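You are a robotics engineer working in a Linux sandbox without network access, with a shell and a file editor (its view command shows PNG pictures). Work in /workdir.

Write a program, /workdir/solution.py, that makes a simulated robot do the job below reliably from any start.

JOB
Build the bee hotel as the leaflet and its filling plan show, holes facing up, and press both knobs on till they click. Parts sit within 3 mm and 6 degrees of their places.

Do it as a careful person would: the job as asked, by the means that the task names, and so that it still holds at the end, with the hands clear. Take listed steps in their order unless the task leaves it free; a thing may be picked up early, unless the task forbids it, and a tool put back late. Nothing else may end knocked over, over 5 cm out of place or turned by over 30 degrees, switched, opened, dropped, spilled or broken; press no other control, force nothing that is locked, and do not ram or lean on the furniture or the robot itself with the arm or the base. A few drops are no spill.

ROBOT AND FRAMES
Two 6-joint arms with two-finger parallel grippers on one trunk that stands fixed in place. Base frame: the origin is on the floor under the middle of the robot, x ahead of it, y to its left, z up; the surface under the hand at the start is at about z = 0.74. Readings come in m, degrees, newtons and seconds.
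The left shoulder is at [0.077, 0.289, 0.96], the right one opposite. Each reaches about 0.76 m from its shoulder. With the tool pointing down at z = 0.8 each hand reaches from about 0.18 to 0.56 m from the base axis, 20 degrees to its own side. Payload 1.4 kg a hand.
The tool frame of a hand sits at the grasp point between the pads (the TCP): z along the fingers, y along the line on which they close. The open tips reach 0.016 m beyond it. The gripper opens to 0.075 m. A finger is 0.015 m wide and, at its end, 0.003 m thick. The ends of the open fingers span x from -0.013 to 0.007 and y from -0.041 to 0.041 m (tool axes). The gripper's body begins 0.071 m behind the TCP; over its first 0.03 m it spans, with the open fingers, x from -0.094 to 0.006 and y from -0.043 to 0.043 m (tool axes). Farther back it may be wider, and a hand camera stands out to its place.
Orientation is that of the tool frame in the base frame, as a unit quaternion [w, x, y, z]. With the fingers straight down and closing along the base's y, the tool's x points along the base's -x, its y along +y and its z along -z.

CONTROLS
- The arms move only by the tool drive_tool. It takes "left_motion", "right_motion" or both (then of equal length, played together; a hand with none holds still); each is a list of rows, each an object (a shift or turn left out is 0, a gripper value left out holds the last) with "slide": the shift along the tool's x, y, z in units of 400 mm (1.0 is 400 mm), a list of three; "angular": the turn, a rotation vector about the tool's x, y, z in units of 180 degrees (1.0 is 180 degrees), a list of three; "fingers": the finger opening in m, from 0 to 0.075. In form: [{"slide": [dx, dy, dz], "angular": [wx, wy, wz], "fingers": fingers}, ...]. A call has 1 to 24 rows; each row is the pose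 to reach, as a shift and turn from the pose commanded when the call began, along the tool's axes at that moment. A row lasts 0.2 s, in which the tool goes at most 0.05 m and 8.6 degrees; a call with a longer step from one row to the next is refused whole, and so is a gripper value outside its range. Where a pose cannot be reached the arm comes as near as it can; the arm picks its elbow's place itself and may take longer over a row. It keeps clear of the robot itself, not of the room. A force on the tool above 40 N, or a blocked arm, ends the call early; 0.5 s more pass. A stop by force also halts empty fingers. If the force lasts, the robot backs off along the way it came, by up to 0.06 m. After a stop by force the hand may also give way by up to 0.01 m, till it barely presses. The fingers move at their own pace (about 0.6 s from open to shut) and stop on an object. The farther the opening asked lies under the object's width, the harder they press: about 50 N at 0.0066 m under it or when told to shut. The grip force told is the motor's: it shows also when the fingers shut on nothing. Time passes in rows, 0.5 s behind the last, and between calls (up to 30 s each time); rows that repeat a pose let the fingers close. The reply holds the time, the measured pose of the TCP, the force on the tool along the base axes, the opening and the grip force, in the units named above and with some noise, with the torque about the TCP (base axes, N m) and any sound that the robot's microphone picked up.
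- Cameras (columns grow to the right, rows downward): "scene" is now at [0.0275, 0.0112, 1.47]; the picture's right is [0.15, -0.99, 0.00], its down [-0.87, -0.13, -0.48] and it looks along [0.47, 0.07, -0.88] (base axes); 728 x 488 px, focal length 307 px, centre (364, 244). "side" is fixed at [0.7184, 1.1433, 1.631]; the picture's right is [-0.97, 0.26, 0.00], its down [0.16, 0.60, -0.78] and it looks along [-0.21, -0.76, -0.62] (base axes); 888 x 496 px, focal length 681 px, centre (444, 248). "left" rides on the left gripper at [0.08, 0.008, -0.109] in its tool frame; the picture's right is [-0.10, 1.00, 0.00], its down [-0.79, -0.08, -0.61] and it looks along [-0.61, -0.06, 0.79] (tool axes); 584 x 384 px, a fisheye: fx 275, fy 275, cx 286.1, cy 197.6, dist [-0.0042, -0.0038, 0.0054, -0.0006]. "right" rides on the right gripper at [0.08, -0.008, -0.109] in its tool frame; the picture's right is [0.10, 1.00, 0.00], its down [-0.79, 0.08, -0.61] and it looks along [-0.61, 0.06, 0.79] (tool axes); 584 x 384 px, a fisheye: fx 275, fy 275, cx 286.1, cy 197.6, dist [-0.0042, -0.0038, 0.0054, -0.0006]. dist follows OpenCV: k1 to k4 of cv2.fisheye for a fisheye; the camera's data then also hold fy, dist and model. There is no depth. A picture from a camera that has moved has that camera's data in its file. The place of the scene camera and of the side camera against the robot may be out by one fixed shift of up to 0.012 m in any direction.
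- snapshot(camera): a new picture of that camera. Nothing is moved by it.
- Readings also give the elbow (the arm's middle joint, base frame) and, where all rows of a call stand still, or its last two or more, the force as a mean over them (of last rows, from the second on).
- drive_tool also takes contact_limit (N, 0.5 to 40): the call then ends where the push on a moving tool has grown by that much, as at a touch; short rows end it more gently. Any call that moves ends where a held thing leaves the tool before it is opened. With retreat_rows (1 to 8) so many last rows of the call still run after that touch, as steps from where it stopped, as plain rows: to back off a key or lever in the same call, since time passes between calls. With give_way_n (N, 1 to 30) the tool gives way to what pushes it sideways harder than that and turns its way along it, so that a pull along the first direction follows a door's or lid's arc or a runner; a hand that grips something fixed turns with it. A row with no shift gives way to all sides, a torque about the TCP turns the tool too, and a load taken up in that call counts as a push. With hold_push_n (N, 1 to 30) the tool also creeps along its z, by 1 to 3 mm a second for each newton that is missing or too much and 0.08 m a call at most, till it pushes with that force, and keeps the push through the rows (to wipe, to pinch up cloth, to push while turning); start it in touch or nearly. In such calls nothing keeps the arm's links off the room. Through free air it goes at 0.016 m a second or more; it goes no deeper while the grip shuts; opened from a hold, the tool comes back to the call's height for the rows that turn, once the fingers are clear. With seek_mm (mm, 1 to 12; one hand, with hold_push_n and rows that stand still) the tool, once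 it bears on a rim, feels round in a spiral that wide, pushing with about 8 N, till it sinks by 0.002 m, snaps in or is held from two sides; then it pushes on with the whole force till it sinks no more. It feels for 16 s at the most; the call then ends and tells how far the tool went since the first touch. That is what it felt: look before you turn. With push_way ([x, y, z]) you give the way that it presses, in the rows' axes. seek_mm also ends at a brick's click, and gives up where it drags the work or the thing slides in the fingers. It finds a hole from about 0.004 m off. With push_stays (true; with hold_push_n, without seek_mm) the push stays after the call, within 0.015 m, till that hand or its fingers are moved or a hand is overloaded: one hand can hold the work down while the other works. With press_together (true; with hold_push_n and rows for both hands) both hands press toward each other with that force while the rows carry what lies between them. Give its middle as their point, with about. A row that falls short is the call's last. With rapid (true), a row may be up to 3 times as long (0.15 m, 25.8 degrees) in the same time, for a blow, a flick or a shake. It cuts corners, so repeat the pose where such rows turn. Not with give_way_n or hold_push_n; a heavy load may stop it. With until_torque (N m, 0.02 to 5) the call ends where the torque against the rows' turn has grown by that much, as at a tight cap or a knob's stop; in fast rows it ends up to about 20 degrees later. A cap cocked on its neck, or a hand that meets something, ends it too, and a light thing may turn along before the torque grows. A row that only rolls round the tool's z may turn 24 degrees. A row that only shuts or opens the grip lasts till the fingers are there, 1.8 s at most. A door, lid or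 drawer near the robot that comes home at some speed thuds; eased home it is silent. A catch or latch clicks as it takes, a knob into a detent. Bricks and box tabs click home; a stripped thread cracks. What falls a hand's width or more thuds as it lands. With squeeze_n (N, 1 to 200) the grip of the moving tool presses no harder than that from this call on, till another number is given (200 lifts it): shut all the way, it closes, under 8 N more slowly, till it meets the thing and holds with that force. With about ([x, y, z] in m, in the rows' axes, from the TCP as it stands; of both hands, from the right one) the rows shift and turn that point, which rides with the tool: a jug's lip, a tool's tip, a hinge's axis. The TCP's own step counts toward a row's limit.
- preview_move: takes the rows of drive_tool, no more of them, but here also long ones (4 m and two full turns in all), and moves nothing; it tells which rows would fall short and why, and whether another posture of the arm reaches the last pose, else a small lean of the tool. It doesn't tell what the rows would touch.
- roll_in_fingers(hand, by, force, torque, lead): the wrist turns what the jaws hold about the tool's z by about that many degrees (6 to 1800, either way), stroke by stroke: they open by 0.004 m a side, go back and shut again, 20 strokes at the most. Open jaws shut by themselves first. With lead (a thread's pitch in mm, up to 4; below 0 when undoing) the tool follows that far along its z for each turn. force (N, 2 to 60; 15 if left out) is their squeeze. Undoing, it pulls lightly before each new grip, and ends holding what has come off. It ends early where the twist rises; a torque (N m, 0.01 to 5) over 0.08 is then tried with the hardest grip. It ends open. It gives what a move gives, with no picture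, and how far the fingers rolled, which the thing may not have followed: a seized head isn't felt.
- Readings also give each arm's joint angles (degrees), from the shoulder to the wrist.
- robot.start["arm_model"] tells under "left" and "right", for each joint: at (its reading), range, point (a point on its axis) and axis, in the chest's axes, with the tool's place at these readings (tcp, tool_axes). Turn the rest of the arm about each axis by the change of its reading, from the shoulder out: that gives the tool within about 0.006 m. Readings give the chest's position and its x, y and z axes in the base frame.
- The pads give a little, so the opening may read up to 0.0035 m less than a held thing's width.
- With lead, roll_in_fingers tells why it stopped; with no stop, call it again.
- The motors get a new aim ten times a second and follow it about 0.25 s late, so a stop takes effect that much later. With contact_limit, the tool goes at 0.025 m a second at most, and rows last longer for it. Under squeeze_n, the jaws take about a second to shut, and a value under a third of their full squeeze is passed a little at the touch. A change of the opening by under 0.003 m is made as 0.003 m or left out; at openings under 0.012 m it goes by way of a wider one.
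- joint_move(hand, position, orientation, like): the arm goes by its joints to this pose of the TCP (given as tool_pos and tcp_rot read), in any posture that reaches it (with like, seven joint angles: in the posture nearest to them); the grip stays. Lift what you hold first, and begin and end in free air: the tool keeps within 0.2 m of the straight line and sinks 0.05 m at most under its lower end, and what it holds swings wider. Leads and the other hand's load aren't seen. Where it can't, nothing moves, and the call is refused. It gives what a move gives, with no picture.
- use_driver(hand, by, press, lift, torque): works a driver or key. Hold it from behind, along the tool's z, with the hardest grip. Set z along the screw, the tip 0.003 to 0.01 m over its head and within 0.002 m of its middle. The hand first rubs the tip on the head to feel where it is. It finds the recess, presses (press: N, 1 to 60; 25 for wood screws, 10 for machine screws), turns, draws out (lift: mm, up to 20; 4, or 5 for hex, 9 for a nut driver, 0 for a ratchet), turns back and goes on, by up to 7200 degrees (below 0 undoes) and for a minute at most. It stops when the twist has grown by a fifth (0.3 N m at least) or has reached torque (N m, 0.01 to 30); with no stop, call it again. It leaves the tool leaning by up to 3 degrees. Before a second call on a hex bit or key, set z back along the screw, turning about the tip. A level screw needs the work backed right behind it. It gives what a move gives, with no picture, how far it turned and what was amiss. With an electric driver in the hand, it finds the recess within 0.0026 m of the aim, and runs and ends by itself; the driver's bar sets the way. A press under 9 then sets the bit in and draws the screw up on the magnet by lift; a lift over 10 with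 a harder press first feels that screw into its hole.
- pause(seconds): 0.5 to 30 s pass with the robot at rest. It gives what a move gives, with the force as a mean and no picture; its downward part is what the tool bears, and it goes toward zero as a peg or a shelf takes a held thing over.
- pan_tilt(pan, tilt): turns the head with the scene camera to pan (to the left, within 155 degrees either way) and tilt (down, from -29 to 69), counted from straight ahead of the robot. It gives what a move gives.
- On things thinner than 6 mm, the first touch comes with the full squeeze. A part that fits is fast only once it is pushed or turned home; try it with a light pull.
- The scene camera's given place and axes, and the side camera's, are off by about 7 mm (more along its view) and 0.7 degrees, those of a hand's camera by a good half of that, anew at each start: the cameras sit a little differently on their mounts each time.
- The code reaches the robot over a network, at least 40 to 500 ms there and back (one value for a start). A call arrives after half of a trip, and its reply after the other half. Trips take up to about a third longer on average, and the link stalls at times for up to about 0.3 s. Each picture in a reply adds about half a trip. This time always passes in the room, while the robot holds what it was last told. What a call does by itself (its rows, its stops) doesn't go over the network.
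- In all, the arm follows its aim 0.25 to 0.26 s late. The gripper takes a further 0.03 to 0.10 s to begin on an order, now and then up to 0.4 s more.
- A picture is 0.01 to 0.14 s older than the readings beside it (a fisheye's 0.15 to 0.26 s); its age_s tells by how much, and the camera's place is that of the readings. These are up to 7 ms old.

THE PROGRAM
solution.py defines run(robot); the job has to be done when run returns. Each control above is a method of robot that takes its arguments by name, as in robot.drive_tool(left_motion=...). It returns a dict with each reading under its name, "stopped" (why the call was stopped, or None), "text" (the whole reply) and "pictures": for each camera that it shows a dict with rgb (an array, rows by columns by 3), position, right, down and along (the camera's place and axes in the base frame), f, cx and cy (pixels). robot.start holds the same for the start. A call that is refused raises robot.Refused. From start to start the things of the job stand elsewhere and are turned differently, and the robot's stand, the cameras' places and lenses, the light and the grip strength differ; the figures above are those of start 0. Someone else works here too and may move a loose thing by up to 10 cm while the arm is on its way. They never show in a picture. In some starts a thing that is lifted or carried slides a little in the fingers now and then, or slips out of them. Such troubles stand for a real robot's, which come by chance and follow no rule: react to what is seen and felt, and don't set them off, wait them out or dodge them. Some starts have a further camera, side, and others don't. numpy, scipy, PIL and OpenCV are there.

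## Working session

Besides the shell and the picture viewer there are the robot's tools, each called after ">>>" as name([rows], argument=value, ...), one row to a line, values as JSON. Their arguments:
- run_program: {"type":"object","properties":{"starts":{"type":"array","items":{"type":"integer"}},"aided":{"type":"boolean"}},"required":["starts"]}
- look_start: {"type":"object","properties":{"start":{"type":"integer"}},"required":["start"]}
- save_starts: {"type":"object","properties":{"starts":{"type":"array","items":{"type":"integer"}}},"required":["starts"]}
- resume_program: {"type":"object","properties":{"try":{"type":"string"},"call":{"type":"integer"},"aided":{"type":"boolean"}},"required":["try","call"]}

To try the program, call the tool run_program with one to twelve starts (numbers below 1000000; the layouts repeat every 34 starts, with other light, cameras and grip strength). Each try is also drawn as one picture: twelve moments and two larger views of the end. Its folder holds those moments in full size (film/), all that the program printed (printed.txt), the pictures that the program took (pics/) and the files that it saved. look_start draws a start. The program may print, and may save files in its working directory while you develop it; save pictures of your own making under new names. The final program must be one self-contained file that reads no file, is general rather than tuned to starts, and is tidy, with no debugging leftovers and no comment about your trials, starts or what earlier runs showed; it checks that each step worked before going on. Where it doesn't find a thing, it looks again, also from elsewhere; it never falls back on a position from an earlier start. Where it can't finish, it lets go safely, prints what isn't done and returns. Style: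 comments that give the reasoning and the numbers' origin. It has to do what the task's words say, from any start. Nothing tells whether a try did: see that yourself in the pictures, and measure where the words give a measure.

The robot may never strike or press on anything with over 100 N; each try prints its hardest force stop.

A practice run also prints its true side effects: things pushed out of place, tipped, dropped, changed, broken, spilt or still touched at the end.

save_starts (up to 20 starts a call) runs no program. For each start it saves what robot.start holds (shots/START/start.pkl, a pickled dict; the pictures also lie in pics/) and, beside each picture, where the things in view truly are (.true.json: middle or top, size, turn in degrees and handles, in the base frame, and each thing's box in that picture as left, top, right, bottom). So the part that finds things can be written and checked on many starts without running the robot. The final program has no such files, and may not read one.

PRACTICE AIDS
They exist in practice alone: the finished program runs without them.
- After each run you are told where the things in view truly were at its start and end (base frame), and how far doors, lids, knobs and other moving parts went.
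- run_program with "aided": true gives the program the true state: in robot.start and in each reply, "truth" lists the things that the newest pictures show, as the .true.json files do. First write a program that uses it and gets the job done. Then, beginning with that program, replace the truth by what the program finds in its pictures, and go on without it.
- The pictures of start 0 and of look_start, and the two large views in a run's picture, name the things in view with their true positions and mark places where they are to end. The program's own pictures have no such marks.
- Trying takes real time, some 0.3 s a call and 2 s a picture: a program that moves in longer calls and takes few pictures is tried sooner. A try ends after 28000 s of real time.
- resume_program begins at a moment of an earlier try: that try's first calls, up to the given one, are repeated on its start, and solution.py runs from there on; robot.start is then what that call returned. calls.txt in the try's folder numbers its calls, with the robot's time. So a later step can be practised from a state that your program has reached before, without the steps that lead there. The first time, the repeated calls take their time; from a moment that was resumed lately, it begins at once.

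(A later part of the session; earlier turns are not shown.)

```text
reed bundles: dropped on purpose reeds 1
reed bundles: dropped on purpose reeds 2
reed bundles: reeds 3 is not where it was
reed bundles: there is no room to take reeds 3
reed bundles: there is no room to take reeds 3
reed bundles: there is no room to take reeds 3
reed bundles: there is no room to take reeds 3
reed bundles: there is no room to take reeds 3
reed bundles: there is no room to take reeds 3
reed bundles: there is no room to take reeds 3
reed bundles: there is no room to take reeds 3
reed bundles: there is no room to take reeds 3
bird guard: dropped on purpose guard
knobs: dropped on purpose knob 2
knobs: knob 1 is not where it was
knobs: knob 1 is not where it was
knobs: knob 1 is not where it was
knobs: dropped on purpose knob 1
The bee hotel is built and both knobs have clicked.

start 3: the program ran to its end; ended at 2719 s after 727 calls; force stops 3, the hardest at 44 N; side effects: none; picture: runs/023_start3/film.png
truly, at the start (base frame, m): long divider middle [0.291, -0.481, 0.776], turned -63.0 degrees; short divider middle [0.368, -0.443, 0.776], turned -63.0 degrees; long divider middle [0.329, -0.462, 0.776], turned -63.0 degrees; short divider middle [0.406, -0.423, 0.776], turned -63.0 degrees; drilled block middle [0.505, -0.453, 0.782], turned 86.0 degrees; clay block middle [0.545, 0.116, 0.782], turned -106.0 degrees; drilled block middle [0.498, -0.375, 0.782], turned 8.0 degrees; reed bundle middle [0.51, -0.538, 0.782], turned -47.0 degrees; drilled log middle [0.569, -0.446, 0.783], turned -101.0 degrees; reed bundle middle [0.483, -0.622, 0.782], turned 69.0 degrees; drilled log middle [0.668, 0.112, 0.783], turned 1.0 degrees; reed bundle middle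 [0.259, -0.273, 0.782], turned -92.0 degrees; drilled block middle [0.693, 0.265, 0.782], turned -60.0 degrees; bird guard middle [0.351, 0.149, 0.754], turned 90.0 degrees; red knob middle [0.393, 0.335, 0.751], turned -169.0 degrees; red knob middle [0.305, 0.338, 0.751], turned -59.0 degrees
truly, at the end (base frame, m): long divider middle [0.439, -0.148, 0.778], turned 91.0 degrees; short divider middle [0.41, -0.118, 0.778], turned -2.0 degrees; long divider middle [0.529, -0.314, 0.826], turned -1.0 degrees; short divider middle [0.498, -0.311, 0.79], turned 177.0 degrees; drilled block middle [0.5, -0.313, 0.762], turned -86.0 degrees; clay block middle [0.354, -0.148, 0.79], turned -179.0 degrees; drilled block middle [0.423, -0.341, 0.762], turned 19.0 degrees; reed bundle middle [0.505, -0.498, 0.762], turned -21.0 degrees; drilled log middle [0.468, -0.092, 0.791], turned 87.0 degrees; reed bundle middle [0.483, -0.622, 0.782], turned 69.0 degrees; drilled log middle [0.41, -0.147, 0.79], turned 26.0 degrees; reed bundle middle [0.468, -0.148, 0.79], turned 176.0 degrees; drilled block middle [0.353, -0.205, 0.79], turned -180.0 degrees; bird guard middle [0.351, 0.149, 0.754], turned 90.0 degrees; red knob middle [0.393, 0.335, 0.751], turned -169.0 degrees; red knob middle [0.305, 0.338, 0.751], turned -59.0 degrees
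 row 14 (right hand): the force on the tool passed its limit at 44 N (the readings are from after the stop))
short dividers: short 2 is not where it was
short dividers: short 2 does not go in
clay and drilled blocks: the right arm's move was cut short (stopped in row 2 (right hand): the force on the tool passed its limit at 40 N (the readings are from after the stop))
logs: dropped on purpose log 2
logs: dropped on purpose log 1
reed bundles: dropped on purpose reeds 2
reed bundles: there is no room to take reeds 3
reed bundles: there is no room to take reeds 1
reed bundles: there is no room to take reeds 1
reed bundles: there is no room to take reeds 1
reed bundles: there is no room to take reeds 1
reed bundles: there is no room to take reeds 3
reed bundles: there is no room to take reeds 1
reed bundles: there is no room to take reeds 1
reed bundles: there is no room to take reeds 1
reed bundles: there is no room to take reeds 1
reed bundles: there is no room to take reeds 1
reed bundles: there is no room to take reeds 1
reed bundles: there is no room to take reeds 1
reed bundles: there is no room to take reeds 1
reed bundles: there is no room to take reeds 3
reed bundles: there is no room to take reeds 1
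reed bundles: there is no room to take reeds 1
reed bundles: there is no room to take reeds 1
reed bundles: there is no room to take reeds 1
reed bundles: there is no room to take reeds 1
reed bundles: there is no room to take reeds 1
reed bundles: there is no room to take reeds 1
reed bundles: there is no room to take reeds 1
reed bundles: there is no room to take reeds 1
reed bundles: there is no room to take reeds 3
reed bundles: there is no room to take reeds 1
reed bundles: there is no room to take reeds 1
reed bundles: there is no room to take reeds 3
reed bundles: there is no room to take reeds 1
reed bundles: there is no room to take reeds 1
reed bundles: there is no room to take reeds 1
reed bundles: there is no room to take reeds 1
reed bundles: there is no room to take reeds 1
reed bundles: there is no room to take reeds 1
reed bundles: there is no room to take reeds 1
reed bundles: there is no room to take reeds 3
reed bundles: there is no room to take reeds 1
reed bundles: there is no room to take reeds 3
reed bundles: there is no room to take reeds 1
reed bundles: there is no room to take reeds 3
reed bundles: there is no room to take reeds 1
reed bundles: there is no room to take reeds 1
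The bee hotel is built and both knobs have clicked.

start 4: the program ran to its end; ended at 2660 s after 759 calls; force stops 0; side effects: none; picture: runs/023_start4/film.png
truly, at the start (base frame, m): long divider middle [0.278, -0.296, 0.776], turned -104.0 degrees; short divider middle [0.361, -0.317, 0.776], turned -104.0 degrees; long divider middle [0.319, -0.306, 0.776], turned -104.0 degrees; short divider middle [0.403, -0.327, 0.776], turned -104.0 degrees; drilled block middle [0.583, -0.384, 0.782], turned -158.0 degrees; clay block middle [0.497, 0.255, 0.782], turned 110.0 degrees; drilled block middle [0.492, -0.305, 0.782], turned -100.0 degrees; reed bundle middle [0.364, -0.473, 0.782], turned 156.0 degrees; drilled log middle [0.266, -0.024, 0.783], turned -100.0 degrees; reed bundle middle [0.48, -0.159, 0.782], turned -88.0 degrees; drilled log middle [0.376, 0.445, 0.783], turned 113.0 degrees; reed bundle middle [0.575, -0.186, 0.782], turned 84.0 degrees; drilled block middle [0.644, 0.336, 0.782], turned -72.0 degrees; bird guard middle [0.33, 0.255, 0.754], turned -92.0 degrees; red knob middle [0.5, 0.438, 0.751], turned -24.0 degrees; red knob middle [0.242, 0.454, 0.751], turned 160.0 degrees
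truly, at the end (base frame, m): long divider middle [0.439, 0.0, 0.778], turned -90.0 degrees; short divider middle [0.41, 0.029, 0.778], turned 180.0 degrees; long divider middle [0.322, -0.195, 0.76], turned -107.0 degrees; short divider middle [0.41, -0.029, 0.778], turned -180.0 degrees; drilled block middle [0.354, -0.059, 0.79], turned -91.0 degrees; clay block middle [0.355, 0.0, 0.79], turned -1.0 degrees; drilled block middle [0.354, 0.058, 0.79], turned 0.0 degrees; reed bundle middle [0.467, 0.0, 0.79], turned -61.0 degrees; drilled log middle [0.408, 0.0, 0.79], turned -69.0 degrees; reed bundle middle [0.409, 0.059, 0.79], turned -20.0 degrees; drilled log middle [0.467, 0.058, 0.791], turned 87.0 degrees; reed bundle middle [0.41, -0.059, 0.79], turned -9.0 degrees; drilled block middle [0.467, -0.058, 0.79], turned -91.0 degrees; bird guard middle [0.41, 0.0, 0.859], turned -90.0 degrees; red knob middle [0.41, -0.106, 0.869], turned -40.0 degrees; red knob middle [0.41, 0.106, 0.869], turned -42.0 degrees
long dividers: dropped on purpose long 2
long dividers: there is no room to take long 2
long dividers: there is no room to take long 2
long dividers: there is no room to take long 2
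long dividers: there is no room to take long 2
long dividers: there is no room to take long 2
long dividers: there is no room to take long 2
long dividers: there is no room to take long 2
long dividers: there is no room to take long 2
long dividers: there is no room to take long 2
clay and drilled blocks: dropped on purpose clay
clay and drilled blocks: dropped on purpose block 1
clay and drilled blocks: block 1 has its holes at the other end
logs: dropped on purpose log 1
reed bundles: dropped on purpose reeds 2
reed bundles: dropped on purpose reeds 3
reed bundles: something keeps the hand from reeds 3
reed bundles: something keeps the hand from reeds 3
bird guard: dropped on purpose guard
The bee hotel is built and both knobs have clicked.

start 5: the program ran to its end; ended at 2704 s after 820 calls; force stops 0; side effects: none; picture: runs/023_start5/film.png
truly, at the start (base frame, m): long divider middle [0.287, -0.17, 0.776], turned -84.0 degrees; short divider middle [0.373, -0.161, 0.776], turned -84.0 degrees; long divider middle [0.33, -0.165, 0.776], turned -84.0 degrees; short divider middle [0.415, -0.157, 0.776], turned -84.0 degrees; drilled block middle [0.517, -0.28, 0.782], turned 6.0 degrees; clay block middle [0.618, 0.36, 0.782], turned 166.0 degrees; drilled block middle [0.502, -0.198, 0.782], turned -87.0 degrees; reed bundle middle [0.431, -0.364, 0.782], turned 108.0 degrees; drilled log middle [0.62, -0.243, 0.783], turned -163.0 degrees; reed bundle middle [0.631, -0.17, 0.782], turned -18.0 degrees; drilled log middle [0.631, 0.568, 0.783], turned -17.0 degrees; reed bundle middle [0.493, -0.1, 0.782], turned -69.0 degrees; drilled block middle [0.422, 0.556, 0.782], turned 142.0 degrees; bird guard middle [0.363, 0.364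, 0.754], turned -84.0 degrees; red knob middle [0.526, 0.347, 0.751], turned -55.0 degrees; red knob middle [0.327, 0.602, 0.751], turned -2.0 degrees
truly, at the end (base frame, m): long divider middle [0.489, 0.099, 0.778], turned -90.0 degrees; short divider middle [0.46, 0.129, 0.778], turned 0.0 degrees; long divider middle [0.431, 0.099, 0.778], turned -90.0 degrees; short divider middle [0.461, 0.071, 0.778], turned -180.0 degrees; drilled block middle [0.403, 0.041, 0.79], turned 180.0 degrees; clay block middle [0.403, 0.099, 0.79], turned 90.0 degrees; drilled block middle [0.518, 0.042, 0.79], turned 0.0 degrees; reed bundle middle [0.517, 0.099, 0.79], turned 148.0 degrees; drilled log middle [0.459, 0.1, 0.79], turned -61.0 degrees; reed bundle middle [0.461, 0.043, 0.79], turned -16.0 degrees; drilled log middle [0.519, 0.158, 0.791], turned -106.0 degrees; reed bundle middle [0.46, 0.159, 0.79], turned 31.0 degrees; drilled block middle [0.403, 0.159, 0.79], turned 0.0 degrees; bird guard middle [0.461, 0.099, 0.859], turned 90.0 degrees; red knob middle [0.46, -0.006, 0.869], turned -43.0 degrees; red knob middle [0.46, 0.206, 0.869], turned 39.0 degrees
long dividers: dropped on purpose long 1
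short dividers: dropped on purpose short 1
clay and drilled blocks: block 2 is not where it was
clay and drilled blocks: dropped on purpose block 2
clay and drilled blocks: block 2 is not where it was
clay and drilled blocks: something keeps the hand from block 2
clay and drilled blocks: block 2 is not where it was
logs: log 2 is not where it was
logs: dropped on purpose log 2
reed bundles: dropped on purpose reeds 2
The bee hotel is built and both knobs have clicked.

start 6: the program ran to its end; ended at 2549 s after 810 calls; force stops 0; side effects: none; picture: runs/023_start6/film.png
truly, at the start (base frame, m): long divider middle [0.235, -0.2, 0.776], turned -128.0 degrees; short divider middle [0.303, -0.253, 0.776], turned -128.0 degrees; long divider middle [0.269, -0.227, 0.776], turned -128.0 degrees; short divider middle [0.337, -0.279, 0.776], turned -128.0 degrees; drilled block middle [0.456, -0.164, 0.782], turned 32.0 degrees; clay block middle [0.449, 0.256, 0.782], turned -123.0 degrees; drilled block middle [0.436, -0.301, 0.782], turned -168.0 degrees; reed bundle middle [0.456, -0.427, 0.782], turned 179.0 degrees; drilled log middle [0.517, -0.282, 0.783], turned 161.0 degrees; reed bundle middle [0.388, -0.424, 0.782], turned -74.0 degrees; drilled log middle [0.465, 0.53, 0.783], turned 173.0 degrees; reed bundle middle [0.202, 0.041, 0.782], turned -9.0 degrees; drilled block middle [0.567, 0.497, 0.782], turned -50.0 degrees; bird guard middle [0.306, 0.319, 0.754], turned -93.0 degrees; red knob middle [0.323, 0.605, 0.751], turned 51.0 degrees; red knob middle [0.515, 0.255, 0.751], turned -104.0 degrees
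truly, at the end (base frame, m): long divider middle [0.389, 0.052, 0.778], turned -90.0 degrees; short divider middle [0.361, 0.08, 0.778], turned 179.0 degrees; long divider middle [0.331, 0.052, 0.778], turned -90.0 degrees; short divider middle [0.36, 0.023, 0.778], turned 180.0 degrees; drilled block middle [0.303, -0.006, 0.79], turned 90.0 degrees; clay block middle [0.303, 0.053, 0.79], turned 90.0 degrees; drilled block middle [0.303, 0.11, 0.79], turned 90.0 degrees; reed bundle middle [0.361, 0.11, 0.79], turned -116.0 degrees; drilled log middle [0.36, 0.05, 0.79], turned -169.0 degrees; reed bundle middle [0.359, -0.008, 0.79], turned 11.0 degrees; drilled log middle [0.417, 0.107, 0.791], turned 178.0 degrees; reed bundle middle [0.167, 0.111, 0.762], turned 160.0 degrees; drilled block middle [0.418, -0.007, 0.79], turned 180.0 degrees; bird guard middle [0.36, 0.051, 0.859], turned 90.0 degrees; red knob middle [0.36, 0.158, 0.869], turned -116.0 degrees; red knob middle [0.359, -0.054, 0.869], turned -87.0 degrees
clay and drilled blocks: clay is not where it was
clay and drilled blocks: dropped on purpose clay
clay and drilled blocks: something keeps the hand from clay
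clay and drilled blocks: the right arm's move was cut short (stopped in row 13 (right hand): the held thing left the tool)
clay and drilled blocks: dropped on purpose block 2
clay and drilled blocks: dropped on purpose block 3
logs: dropped on purpose log 1
reed bundles: dropped on purpose reeds 3
reed bundles: there is no room to take reeds 3
reed bundles: there is no room to take reeds 3
reed bundles: there is no room to take reeds 3
reed bundles: there is no room to take reeds 3
reed bundles: there is no room to take reeds 3
reed bundles: there is no room to take reeds 3
reed bundles: there is no room to take reeds 3
reed bundles: there is no room to take reeds 3
reed bundles: there is no room to take reeds 3
reed bundles: dropped on purpose reeds 2
reed bundles: dropped on purpose reeds 1
The bee hotel is built and both knobs have clicked.

start 7: the program ran to its end; ended at 2279 s after 730 calls; force stops 0; side effects: none; picture: runs/023_start7/film.png
truly, at the start (base frame, m): long divider middle [0.25, -0.304, 0.776], turned -80.0 degrees; short divider middle [0.335, -0.289, 0.776], turned -80.0 degrees; long divider middle [0.292, -0.296, 0.776], turned -80.0 degrees; short divider middle [0.377, -0.281, 0.776], turned -80.0 degrees; drilled block middle [0.418, -0.421, 0.782], turned -65.0 degrees; clay block middle [0.532, 0.319, 0.782], turned 166.0 degrees; drilled block middle [0.25, -0.471, 0.782], turned -15.0 degrees; reed bundle middle [0.593, -0.389, 0.782], turned -166.0 degrees; drilled log middle [0.463, -0.223, 0.783], turned 111.0 degrees; reed bundle middle [0.494, -0.307, 0.782], turned -144.0 degrees; drilled log middle [0.507, 0.156, 0.783], turned -8.0 degrees; reed bundle middle [0.603, -0.236, 0.782], turned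 9.0 degrees; drilled block middle [0.364, 0.459, 0.782], turned 155.0 degrees; bird guard middle [0.34, 0.216, 0.754], turned -98.0 degrees; red knob middle [0.286, 0.483, 0.751], turned 105.0 degrees; red knob middle [0.545, 0.41, 0.751], turned -89.0 degrees
truly, at the end (base frame, m): long divider middle [0.439, -0.049, 0.778], turned 90.0 degrees; short divider middle [0.411, -0.02, 0.778], turned 0.0 degrees; long divider middle [0.381, -0.049, 0.778], turned 90.0 degrees; short divider middle [0.41, -0.078, 0.778], turned 0.0 degrees; drilled block middle [0.468, -0.107, 0.79], turned 90.0 degrees; clay block middle [0.353, -0.049, 0.79], turned 90.0 degrees; drilled block middle [0.353, -0.109, 0.79], turned 180.0 degrees; reed bundle middle [0.41, 0.009, 0.79], turned -36.0 degrees; drilled log middle [0.411, -0.048, 0.79], turned -146.0 degrees; reed bundle middle [0.409, -0.109, 0.79], turned 14.0 degrees; drilled log middle [0.466, 0.008, 0.791], turned -57.0 degrees; reed bundle middle [0.469, -0.05, 0.79], turned 146.0 degrees; drilled block middle [0.351, 0.009, 0.79], turned 0.0 degrees; bird guard middle [0.41, -0.05, 0.859], turned -90.0 degrees; red knob middle [0.41, -0.156, 0.869], turned 71.0 degrees; red knob middle [0.41, 0.056, 0.869], turned 99.0 degrees
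clay and drilled blocks: dropped on purpose block 1
logs: dropped on purpose log 2
reed bundles: dropped on purpose reeds 2
reed bundles: dropped on purpose reeds 1
reed bundles: something keeps the hand from reeds 1
knobs: dropped on purpose knob 1
The bee hotel is built and both knobs have clicked.

start 8: the program ran to its end; ended at 4284 s after 1149 calls; force stops 26, the hardest at 40 N; side effects: bh long0 on the floor; bh reeds7 on the floor; picture: runs/023_start8/film.png
truly, at the start (base frame, m): long divider middle [0.298, -0.309, 0.776], turned -86.0 degrees; short divider middle [0.384, -0.302, 0.776], turned -86.0 degrees; long divider middle [0.341, -0.305, 0.776], turned -86.0 degrees; short divider middle [0.427, -0.299, 0.776], turned -86.0 degrees; drilled block middle [0.37, -0.17, 0.782], turned -53.0 degrees; clay block middle [0.572, 0.176, 0.782], turned 68.0 degrees; drilled block middle [0.361, -0.455, 0.782], turned 59.0 degrees; reed bundle middle [0.537, -0.302, 0.782], turned -145.0 degrees; drilled log middle [0.509, -0.226, 0.783], turned -21.0 degrees; reed bundle middle [0.629, -0.283, 0.782], turned -27.0 degrees; drilled log middle [0.659, 0.267, 0.783], turned 42.0 degrees; reed bundle middle [0.539, -0.431, 0.782], turned 94.0 degrees; drilled block middle [0.444, 0.508, 0.782], turned 7.0 degrees; bird guard middle [0.41, 0.297, 0.754], turned -101.0 degrees; red knob middle [0.576, 0.386, 0.751], turned 39.0 degrees; red knob middle [0.625, 0.469, 0.751], turned -27.0 degrees
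truly, at the end (base frame, m): long divider middle [-0.187, -0.494, 0.006], turned -160.0 degrees; short divider middle [0.449, -0.029, 0.778], turned -1.0 degrees; long divider middle [0.422, 0.0, 0.778], turned 90.0 degrees; short divider middle [0.45, 0.03, 0.778], turned -179.0 degrees; drilled block middle [0.392, -0.059, 0.79], turned 90.0 degrees; clay block middle [0.394, -0.001, 0.79], turned 0.0 degrees; drilled block middle [0.286, -0.414, 0.762], turned 59.0 degrees; reed bundle middle [0.507, -0.002, 0.79], turned 134.0 degrees; drilled log middle [0.449, 0.0, 0.79], turned -103.0 degrees; reed bundle middle [0.502, -0.371, 0.762], turned -12.0 degrees; drilled log middle [0.506, 0.058, 0.791], turned -11.0 degrees; reed bundle middle [0.847, -0.228, 0.022], turned -107.0 degrees; drilled block middle [0.392, 0.058, 0.79], turned -1.0 degrees; bird guard middle [0.451, -0.001, 0.859], turned 90.0 degrees; red knob middle [0.451, 0.106, 0.869], turned -133.0 degrees; red knob middle [0.45, -0.106, 0.869], turned -96.0 degrees
pped in row 7 (right hand): the force on the tool passed its limit at 40 N (the readings are from after the stop))
reed bundles: dropped on purpose reeds 2
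reed bundles: reeds 3 is not where it was
reed bundles: dropped on purpose reeds 3
reed bundles: the right arm's move was cut short (stopped in row 16 (right hand): the force on the tool passed its limit at 40 N (the readings are from after the stop))
reed bundles: the right arm's move was cut short (stopped in row 6 (right hand): the force on the tool passed its limit at 40 N (the readings are from after the stop))
reed bundles: the right arm's move was cut short (stopped in row 5 (right hand): the force on the tool passed its limit at 40 N (the readings are from after the stop))
reed bundles: the right arm's move was cut short (stopped in row 14 (right hand): the force on the tool passed its limit at 40 N (the readings are from after the stop))
reed bundles: the right arm's move was cut short (stopped in row 5 (right hand): the force on the tool passed its limit at 40 N (the readings are from after the stop))
reed bundles: the right arm's move was cut short (stopped in row 13 (right hand): the force on the tool passed its limit at 40 N (the readings are from after the stop))
reed bundles: the right arm's move was cut short (stopped in row 2 (right hand): the force on the tool passed its limit at 40 N (the readings are from after the stop))
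reed bundles: dropped on purpose reeds 1
reed bundles: no part for this step is in sight
reed bundles: the right arm's move was cut short (stopped in row 11 (right hand): the force on the tool passed its limit at 40 N (the readings are from after the stop))
reed bundles: the right arm's move was cut short (stopped in row 7 (right hand): the force on the tool passed its limit at 40 N (the readings are from after the stop))
reed bundles: no part for this step is in sight
reed bundles: no part for this step is in sight
reed bundles: the right arm's move was cut short (stopped in row 1 (right hand): the force on the tool passed its limit at 40 N (the readings are from after the stop))
reed bundles: no part for this step is in sight
reed bundles: no part for this step is in sight
reed bundles: the right arm's move was cut short (stopped in row 6 (right hand): the force on the tool passed its limit at 40 N (the readings are from after the stop))
bird guard: guard is not where it was
bird guard: guard is not where it was
The bee hotel is built and both knobs have clicked.

start 9: the program ran to its end; ended at 1908 s after 679 calls; force stops 0; side effects: none; picture: runs/023_start9/film.png
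truly, at the start (base frame, m): long divider middle [0.205, -0.397, 0.776], turned -75.0 degrees; short divider middle [0.289, -0.375, 0.776], turned -75.0 degrees; long divider middle [0.247, -0.386, 0.776], turned -75.0 degrees; short divider middle [0.33, -0.364, 0.776], turned -75.0 degrees; drilled block middle [0.543, -0.38, 0.782], turned -99.0 degrees; clay block middle [0.212, -0.133, 0.782], turned -55.0 degrees; drilled block middle [0.396, -0.536, 0.782], turned -123.0 degrees; reed bundle middle [0.319, -0.561, 0.782], turned -144.0 degrees; drilled log middle [0.189, -0.239, 0.783], turned 77.0 degrees; reed bundle middle [0.44, -0.412, 0.782], turned -162.0 degrees; drilled log middle [0.439, 0.083, 0.783], turned 41.0 degrees; reed bundle middle [0.421, -0.299, 0.782], turned -99.0 degrees; drilled block middle [0.53, 0.276, 0.782], turned -20.0 degrees; bird guard middle [0.268, 0.201, 0.754], turned -97.0 degrees; red knob middle [0.521, 0.112, 0.751], turned 69.0 degrees; red knob middle [0.37, 0.371, 0.751], turned -168.0 degrees
truly, at the end (base frame, m): long divider middle [0.389, -0.1, 0.778], turned 90.0 degrees; short divider middle [0.36, -0.07, 0.778], turned 0.0 degrees; long divider middle [0.331, -0.1, 0.778], turned 90.0 degrees; short divider middle [0.36, -0.128, 0.778], turned 0.0 degrees; drilled block middle [0.301, -0.041, 0.79], turned 0.0 degrees; clay block middle [0.303, -0.099, 0.79], turned 0.0 degrees; drilled block middle [0.419, -0.159, 0.79], turned 180.0 degrees; reed bundle middle [0.256, -0.577, 0.762], turned -49.0 degrees; drilled log middle [0.418, -0.041, 0.791], turned 13.0 degrees; reed bundle middle [0.359, -0.042, 0.79], turned -26.0 degrees; drilled log middle [0.361, -0.099, 0.79], turned 133.0 degrees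; reed bundle middle [0.417, -0.099, 0.79], turned 136.0 degrees; drilled block middle [0.303, -0.159, 0.79], turned 180.0 degrees; bird guard middle [0.268, 0.201, 0.754], turned -97.0 degrees; red knob middle [0.521, 0.112, 0.751], turned 69.0 degrees; red knob middle [0.37, 0.371, 0.751], turned -168.0 degrees
reed bundles: no part for this step is in sight
reed bundles: no part for this step is in sight
reed bundles: no part for this step is in sight
reed bundles: no part for this step is in sight
reed bundles: no part for this step is in sight
reed bundles: no part for this step is in sight
reed bundles: no part for this step is in sight
reed bundles: no part for this step is in sight
reed bundles: no part for this step is in sight
reed bundles: no part for this step is in sight
reed bundles: no part for this step is in sight
reed bundles: no part for this step is in sight
reed bundles: no part for this step is in sight
reed bundles: no part for this step is in sight
reed bundles: no part for this step is in sight
reed bundles: no part for this step is in sight
reed bundles: no part for this step is in sight
reed bundles: no part for this step is in sight
reed bundles: no part for this step is in sight
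reed bundles: no part for this step is in sight
reed bundles: no part for this step is in sight
reed bundles: no part for this step is in sight
reed bundles: no part for this step is in sight
reed bundles: no part for this step is in sight
reed bundles: no part for this step is in sight
reed bundles: no part for this step is in sight
reed bundles: no part for this step is in sight
reed bundles: no part for this step is in sight
reed bundles: no part for this step is in sight
reed bundles: no part for this step is in sight
reed bundles: no part for this step is in sight
reed bundles: no part for this step is in sight
reed bundles: no part for this step is in sight
reed bundles: no part for this step is in sight
reed bundles: no part for this step is in sight
reed bundles: no part for this step is in sight
reed bundles: no part for this step is in sight
reed bundles: no part for this step is in sight
reed bundles: no part for this step is in sight
reed bundles: no part for this step is in sight
reed bundles: no part for this step is in sight
reed bundles: no part for this step is in sight
reed bundles: no part for this step is in sight
reed bundles: no part for this step is in sight
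reed bundles: no part for this step is in sight
reed bundles: no part for this step is in sight
reed bundles: no part for this step is in sight
reed bundles: no part for this step is in sight
reed bundles: no part for this step is in sight
reed bundles: no part for this step is in sight
reed bundles: no part for this step is in sight
The bee hotel is built and both knobs have clicked.

start 10: the program ran to its end; ended at 1816 s after 580 calls; force stops 0; side effects: none; picture: runs/023_start10/film.png
truly, at the start (base frame, m): long divider middle [0.319, -0.296, 0.776], turned -81.0 degrees; short divider middle [0.404, -0.282, 0.776], turned -81.0 degrees; long divider middle [0.361, -0.289, 0.776], turned -81.0 degrees; short divider middle [0.446, -0.275, 0.776], turned -81.0 degrees; drilled block middle [0.526, -0.304, 0.782], turned 153.0 degrees; clay block middle [0.63, 0.138, 0.782], turned 40.0 degrees; drilled block middle [0.345, -0.492, 0.782], turned -57.0 degrees; reed bundle middle [0.641, -0.471, 0.782], turned 52.0 degrees; drilled log middle [0.282, -0.09, 0.783], turned 77.0 degrees; reed bundle middle [0.599, -0.387, 0.782], turned -68.0 degrees; drilled log middle [0.292, 0.413, 0.783], turned 160.0 degrees; reed bundle middle [0.615, -0.228, 0.782], turned -177.0 degrees; drilled block middle [0.677, 0.322, 0.782], turned 30.0 degrees; bird guard middle [0.444, 0.235, 0.754], turned -4.0 degrees; red knob middle [0.531, 0.381, 0.751], turned 112.0 degrees; red knob middle [0.455, 0.409, 0.751], turned -34.0 degrees
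truly, at the end (base frame, m): long divider middle [0.489, -0.049, 0.778], turned 90.0 degrees; short divider middle [0.46, -0.021, 0.778], turned 0.0 degrees; long divider middle [0.431, -0.049, 0.778], turned -90.0 degrees; short divider middle [0.46, -0.078, 0.778], turned 180.0 degrees; drilled block middle [0.402, -0.109, 0.79], turned -90.0 degrees; clay block middle [0.402, -0.049, 0.79], turned 0.0 degrees; drilled block middle [0.517, -0.107, 0.79], turned 0.0 degrees; reed bundle middle [0.461, -0.109, 0.79], turned 74.0 degrees; drilled log middle [0.461, -0.051, 0.79], turned 21.0 degrees; reed bundle middle [0.519, -0.049, 0.79], turned -6.0 degrees; drilled log middle [0.516, 0.009, 0.791], turned 175.0 degrees; reed bundle middle [0.459, 0.009, 0.79], turned -99.0 degrees; drilled block middle [0.402, 0.009, 0.79], turned -90.0 degrees; bird guard middle [0.46, -0.05, 0.859], turned -90.0 degrees; red knob middle [0.46, -0.156, 0.869], turned -2.0 degrees; red knob middle [0.46, 0.056, 0.869], turned -124.0 degrees
long dividers: dropped on purpose long 2
short dividers: dropped on purpose short 1
reed bundles: dropped on purpose reeds 1
The bee hotel is built and both knobs have clicked.

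start 11: the program ran to its end; ended at 6358 s after 1731 calls; force stops 1, the hardest at 40 N; side effects: bh long0 on the floor; picture: runs/023_start11/film.png
truly, at the start (base frame, m): long divider middle [0.279, -0.376, 0.776], turned -92.0 degrees; short divider middle [0.365, -0.38, 0.776], turned -92.0 degrees; long divider middle [0.322, -0.378, 0.776], turned -92.0 degrees; short divider middle [0.408, -0.382, 0.776], turned -92.0 degrees; drilled block middle [0.475, -0.519, 0.782], turned 105.0 degrees; clay block middle [0.549, 0.149, 0.782], turned 129.0 degrees; drilled block middle [0.411, -0.251, 0.782], turned -106.0 degrees; reed bundle middle [0.605, -0.426, 0.782], turned 0.0 degrees; drilled log middle [0.485, -0.284, 0.783], turned 11.0 degrees; reed bundle middle [0.527, -0.396, 0.782], turned -51.0 degrees; drilled log middle [0.538, 0.23, 0.783], turned -117.0 degrees; reed bundle middle [0.594, -0.232, 0.782], turned 161.0 degrees; drilled block middle [0.572, 0.372, 0.782], turned 152.0 degrees; bird guard middle [0.346, 0.237, 0.754], turned -90.0 degrees; red knob middle [0.493, 0.444, 0.751], turned 173.0 degrees; red knob middle [0.67, 0.255, 0.751], turned -120.0 degrees
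truly, at the end (base frame, m): long divider middle [0.018, 0.376, 0.006], turned -119.0 degrees; short divider middle [0.46, -0.021, 0.778], turned 0.0 degrees; long divider middle [0.43, -0.049, 0.778], turned -90.0 degrees; short divider middle [0.46, -0.078, 0.778], turned 0.0 degrees; drilled block middle [0.517, -0.109, 0.79], turned -1.0 degrees; clay block middle [0.402, -0.049, 0.79], turned 0.0 degrees; drilled block middle [0.402, 0.009, 0.79], turned 179.0 degrees; reed bundle middle [0.461, -0.107, 0.79], turned 86.0 degrees; drilled log middle [0.516, 0.007, 0.791], turned -64.0 degrees; reed bundle middle [0.46, 0.008, 0.79], turned -5.0 degrees; drilled log middle [0.459, -0.049, 0.79], turned -162.0 degrees; reed bundle middle [0.517, -0.048, 0.79], turned -33.0 degrees; drilled block middle [0.402, -0.108, 0.79], turned 90.0 degrees; bird guard middle [0.46, -0.05, 0.859], turned -90.0 degrees; red knob middle [0.486, -0.24, 0.751], turned 151.0 degrees; red knob middle [0.46, 0.056, 0.869], turned -146.0 degrees
long dividers: dropped on purpose long 2
long dividers: long 2 does not go in
long dividers: long 1 has slid in the fingers
long dividers: the right arm's move was cut short (stopped in row 8 (right hand): the held thing left the tool)
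long dividers: there is no room to take long 1
long dividers: long 1 is not where it was
long dividers: there is no room to take long 1
long dividers: long 1 is not where it was
long dividers: long 1 is not where it was
long dividers: long 1 is not where it was
long dividers: long 1 is not where it was
long dividers: no part for this step is in sight
long dividers: no part for this step is in sight
long dividers: no part for this step is in sight
short dividers: dropped on purpose short 1
clay and drilled blocks: dropped on purpose clay
clay and drilled blocks: dropped on purpose block 1
clay and drilled blocks: the left arm's move was cut short (stopped in row 9 (left hand): the held thing left the tool)
clay and drilled blocks: block 1 is not where it was
clay and drilled blocks: the right arm's move was cut short (stopped in row 8 (right hand): the held thing left the tool)
clay and drilled blocks: dropped on purpose block 3
clay and drilled blocks: block 3 is not where it was
clay and drilled blocks: the right arm's move was cut short (stopped in row 17 (right hand): the held thing left the tool)
clay and drilled blocks: something keeps the hand from block 3
logs: dropped on purpose log 2
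logs: something keeps the hand from log 2
reed bundles: dropped on purpose reeds 1
reed bundles: dropped on purpose reeds 3
reed bundles: dropped on purpose reeds 2
knobs: dropped on purpose knob 1
knobs: dropped on purpose knob 2
knobs: knob 2 does not go in
knobs: the right arm's move was cut short (stopped in row 1 (right hand): the force on the tool passed its limit at 40 N (the readings are from after the stop))
knobs: knob 2 does not go in
knobs: knob 2 is not seated
knobs: knob 2 is not where it was
knobs: knob 2 is not seated
knobs: knob 2 is not where it was
The bee hotel is built and both knobs have clicked.
```

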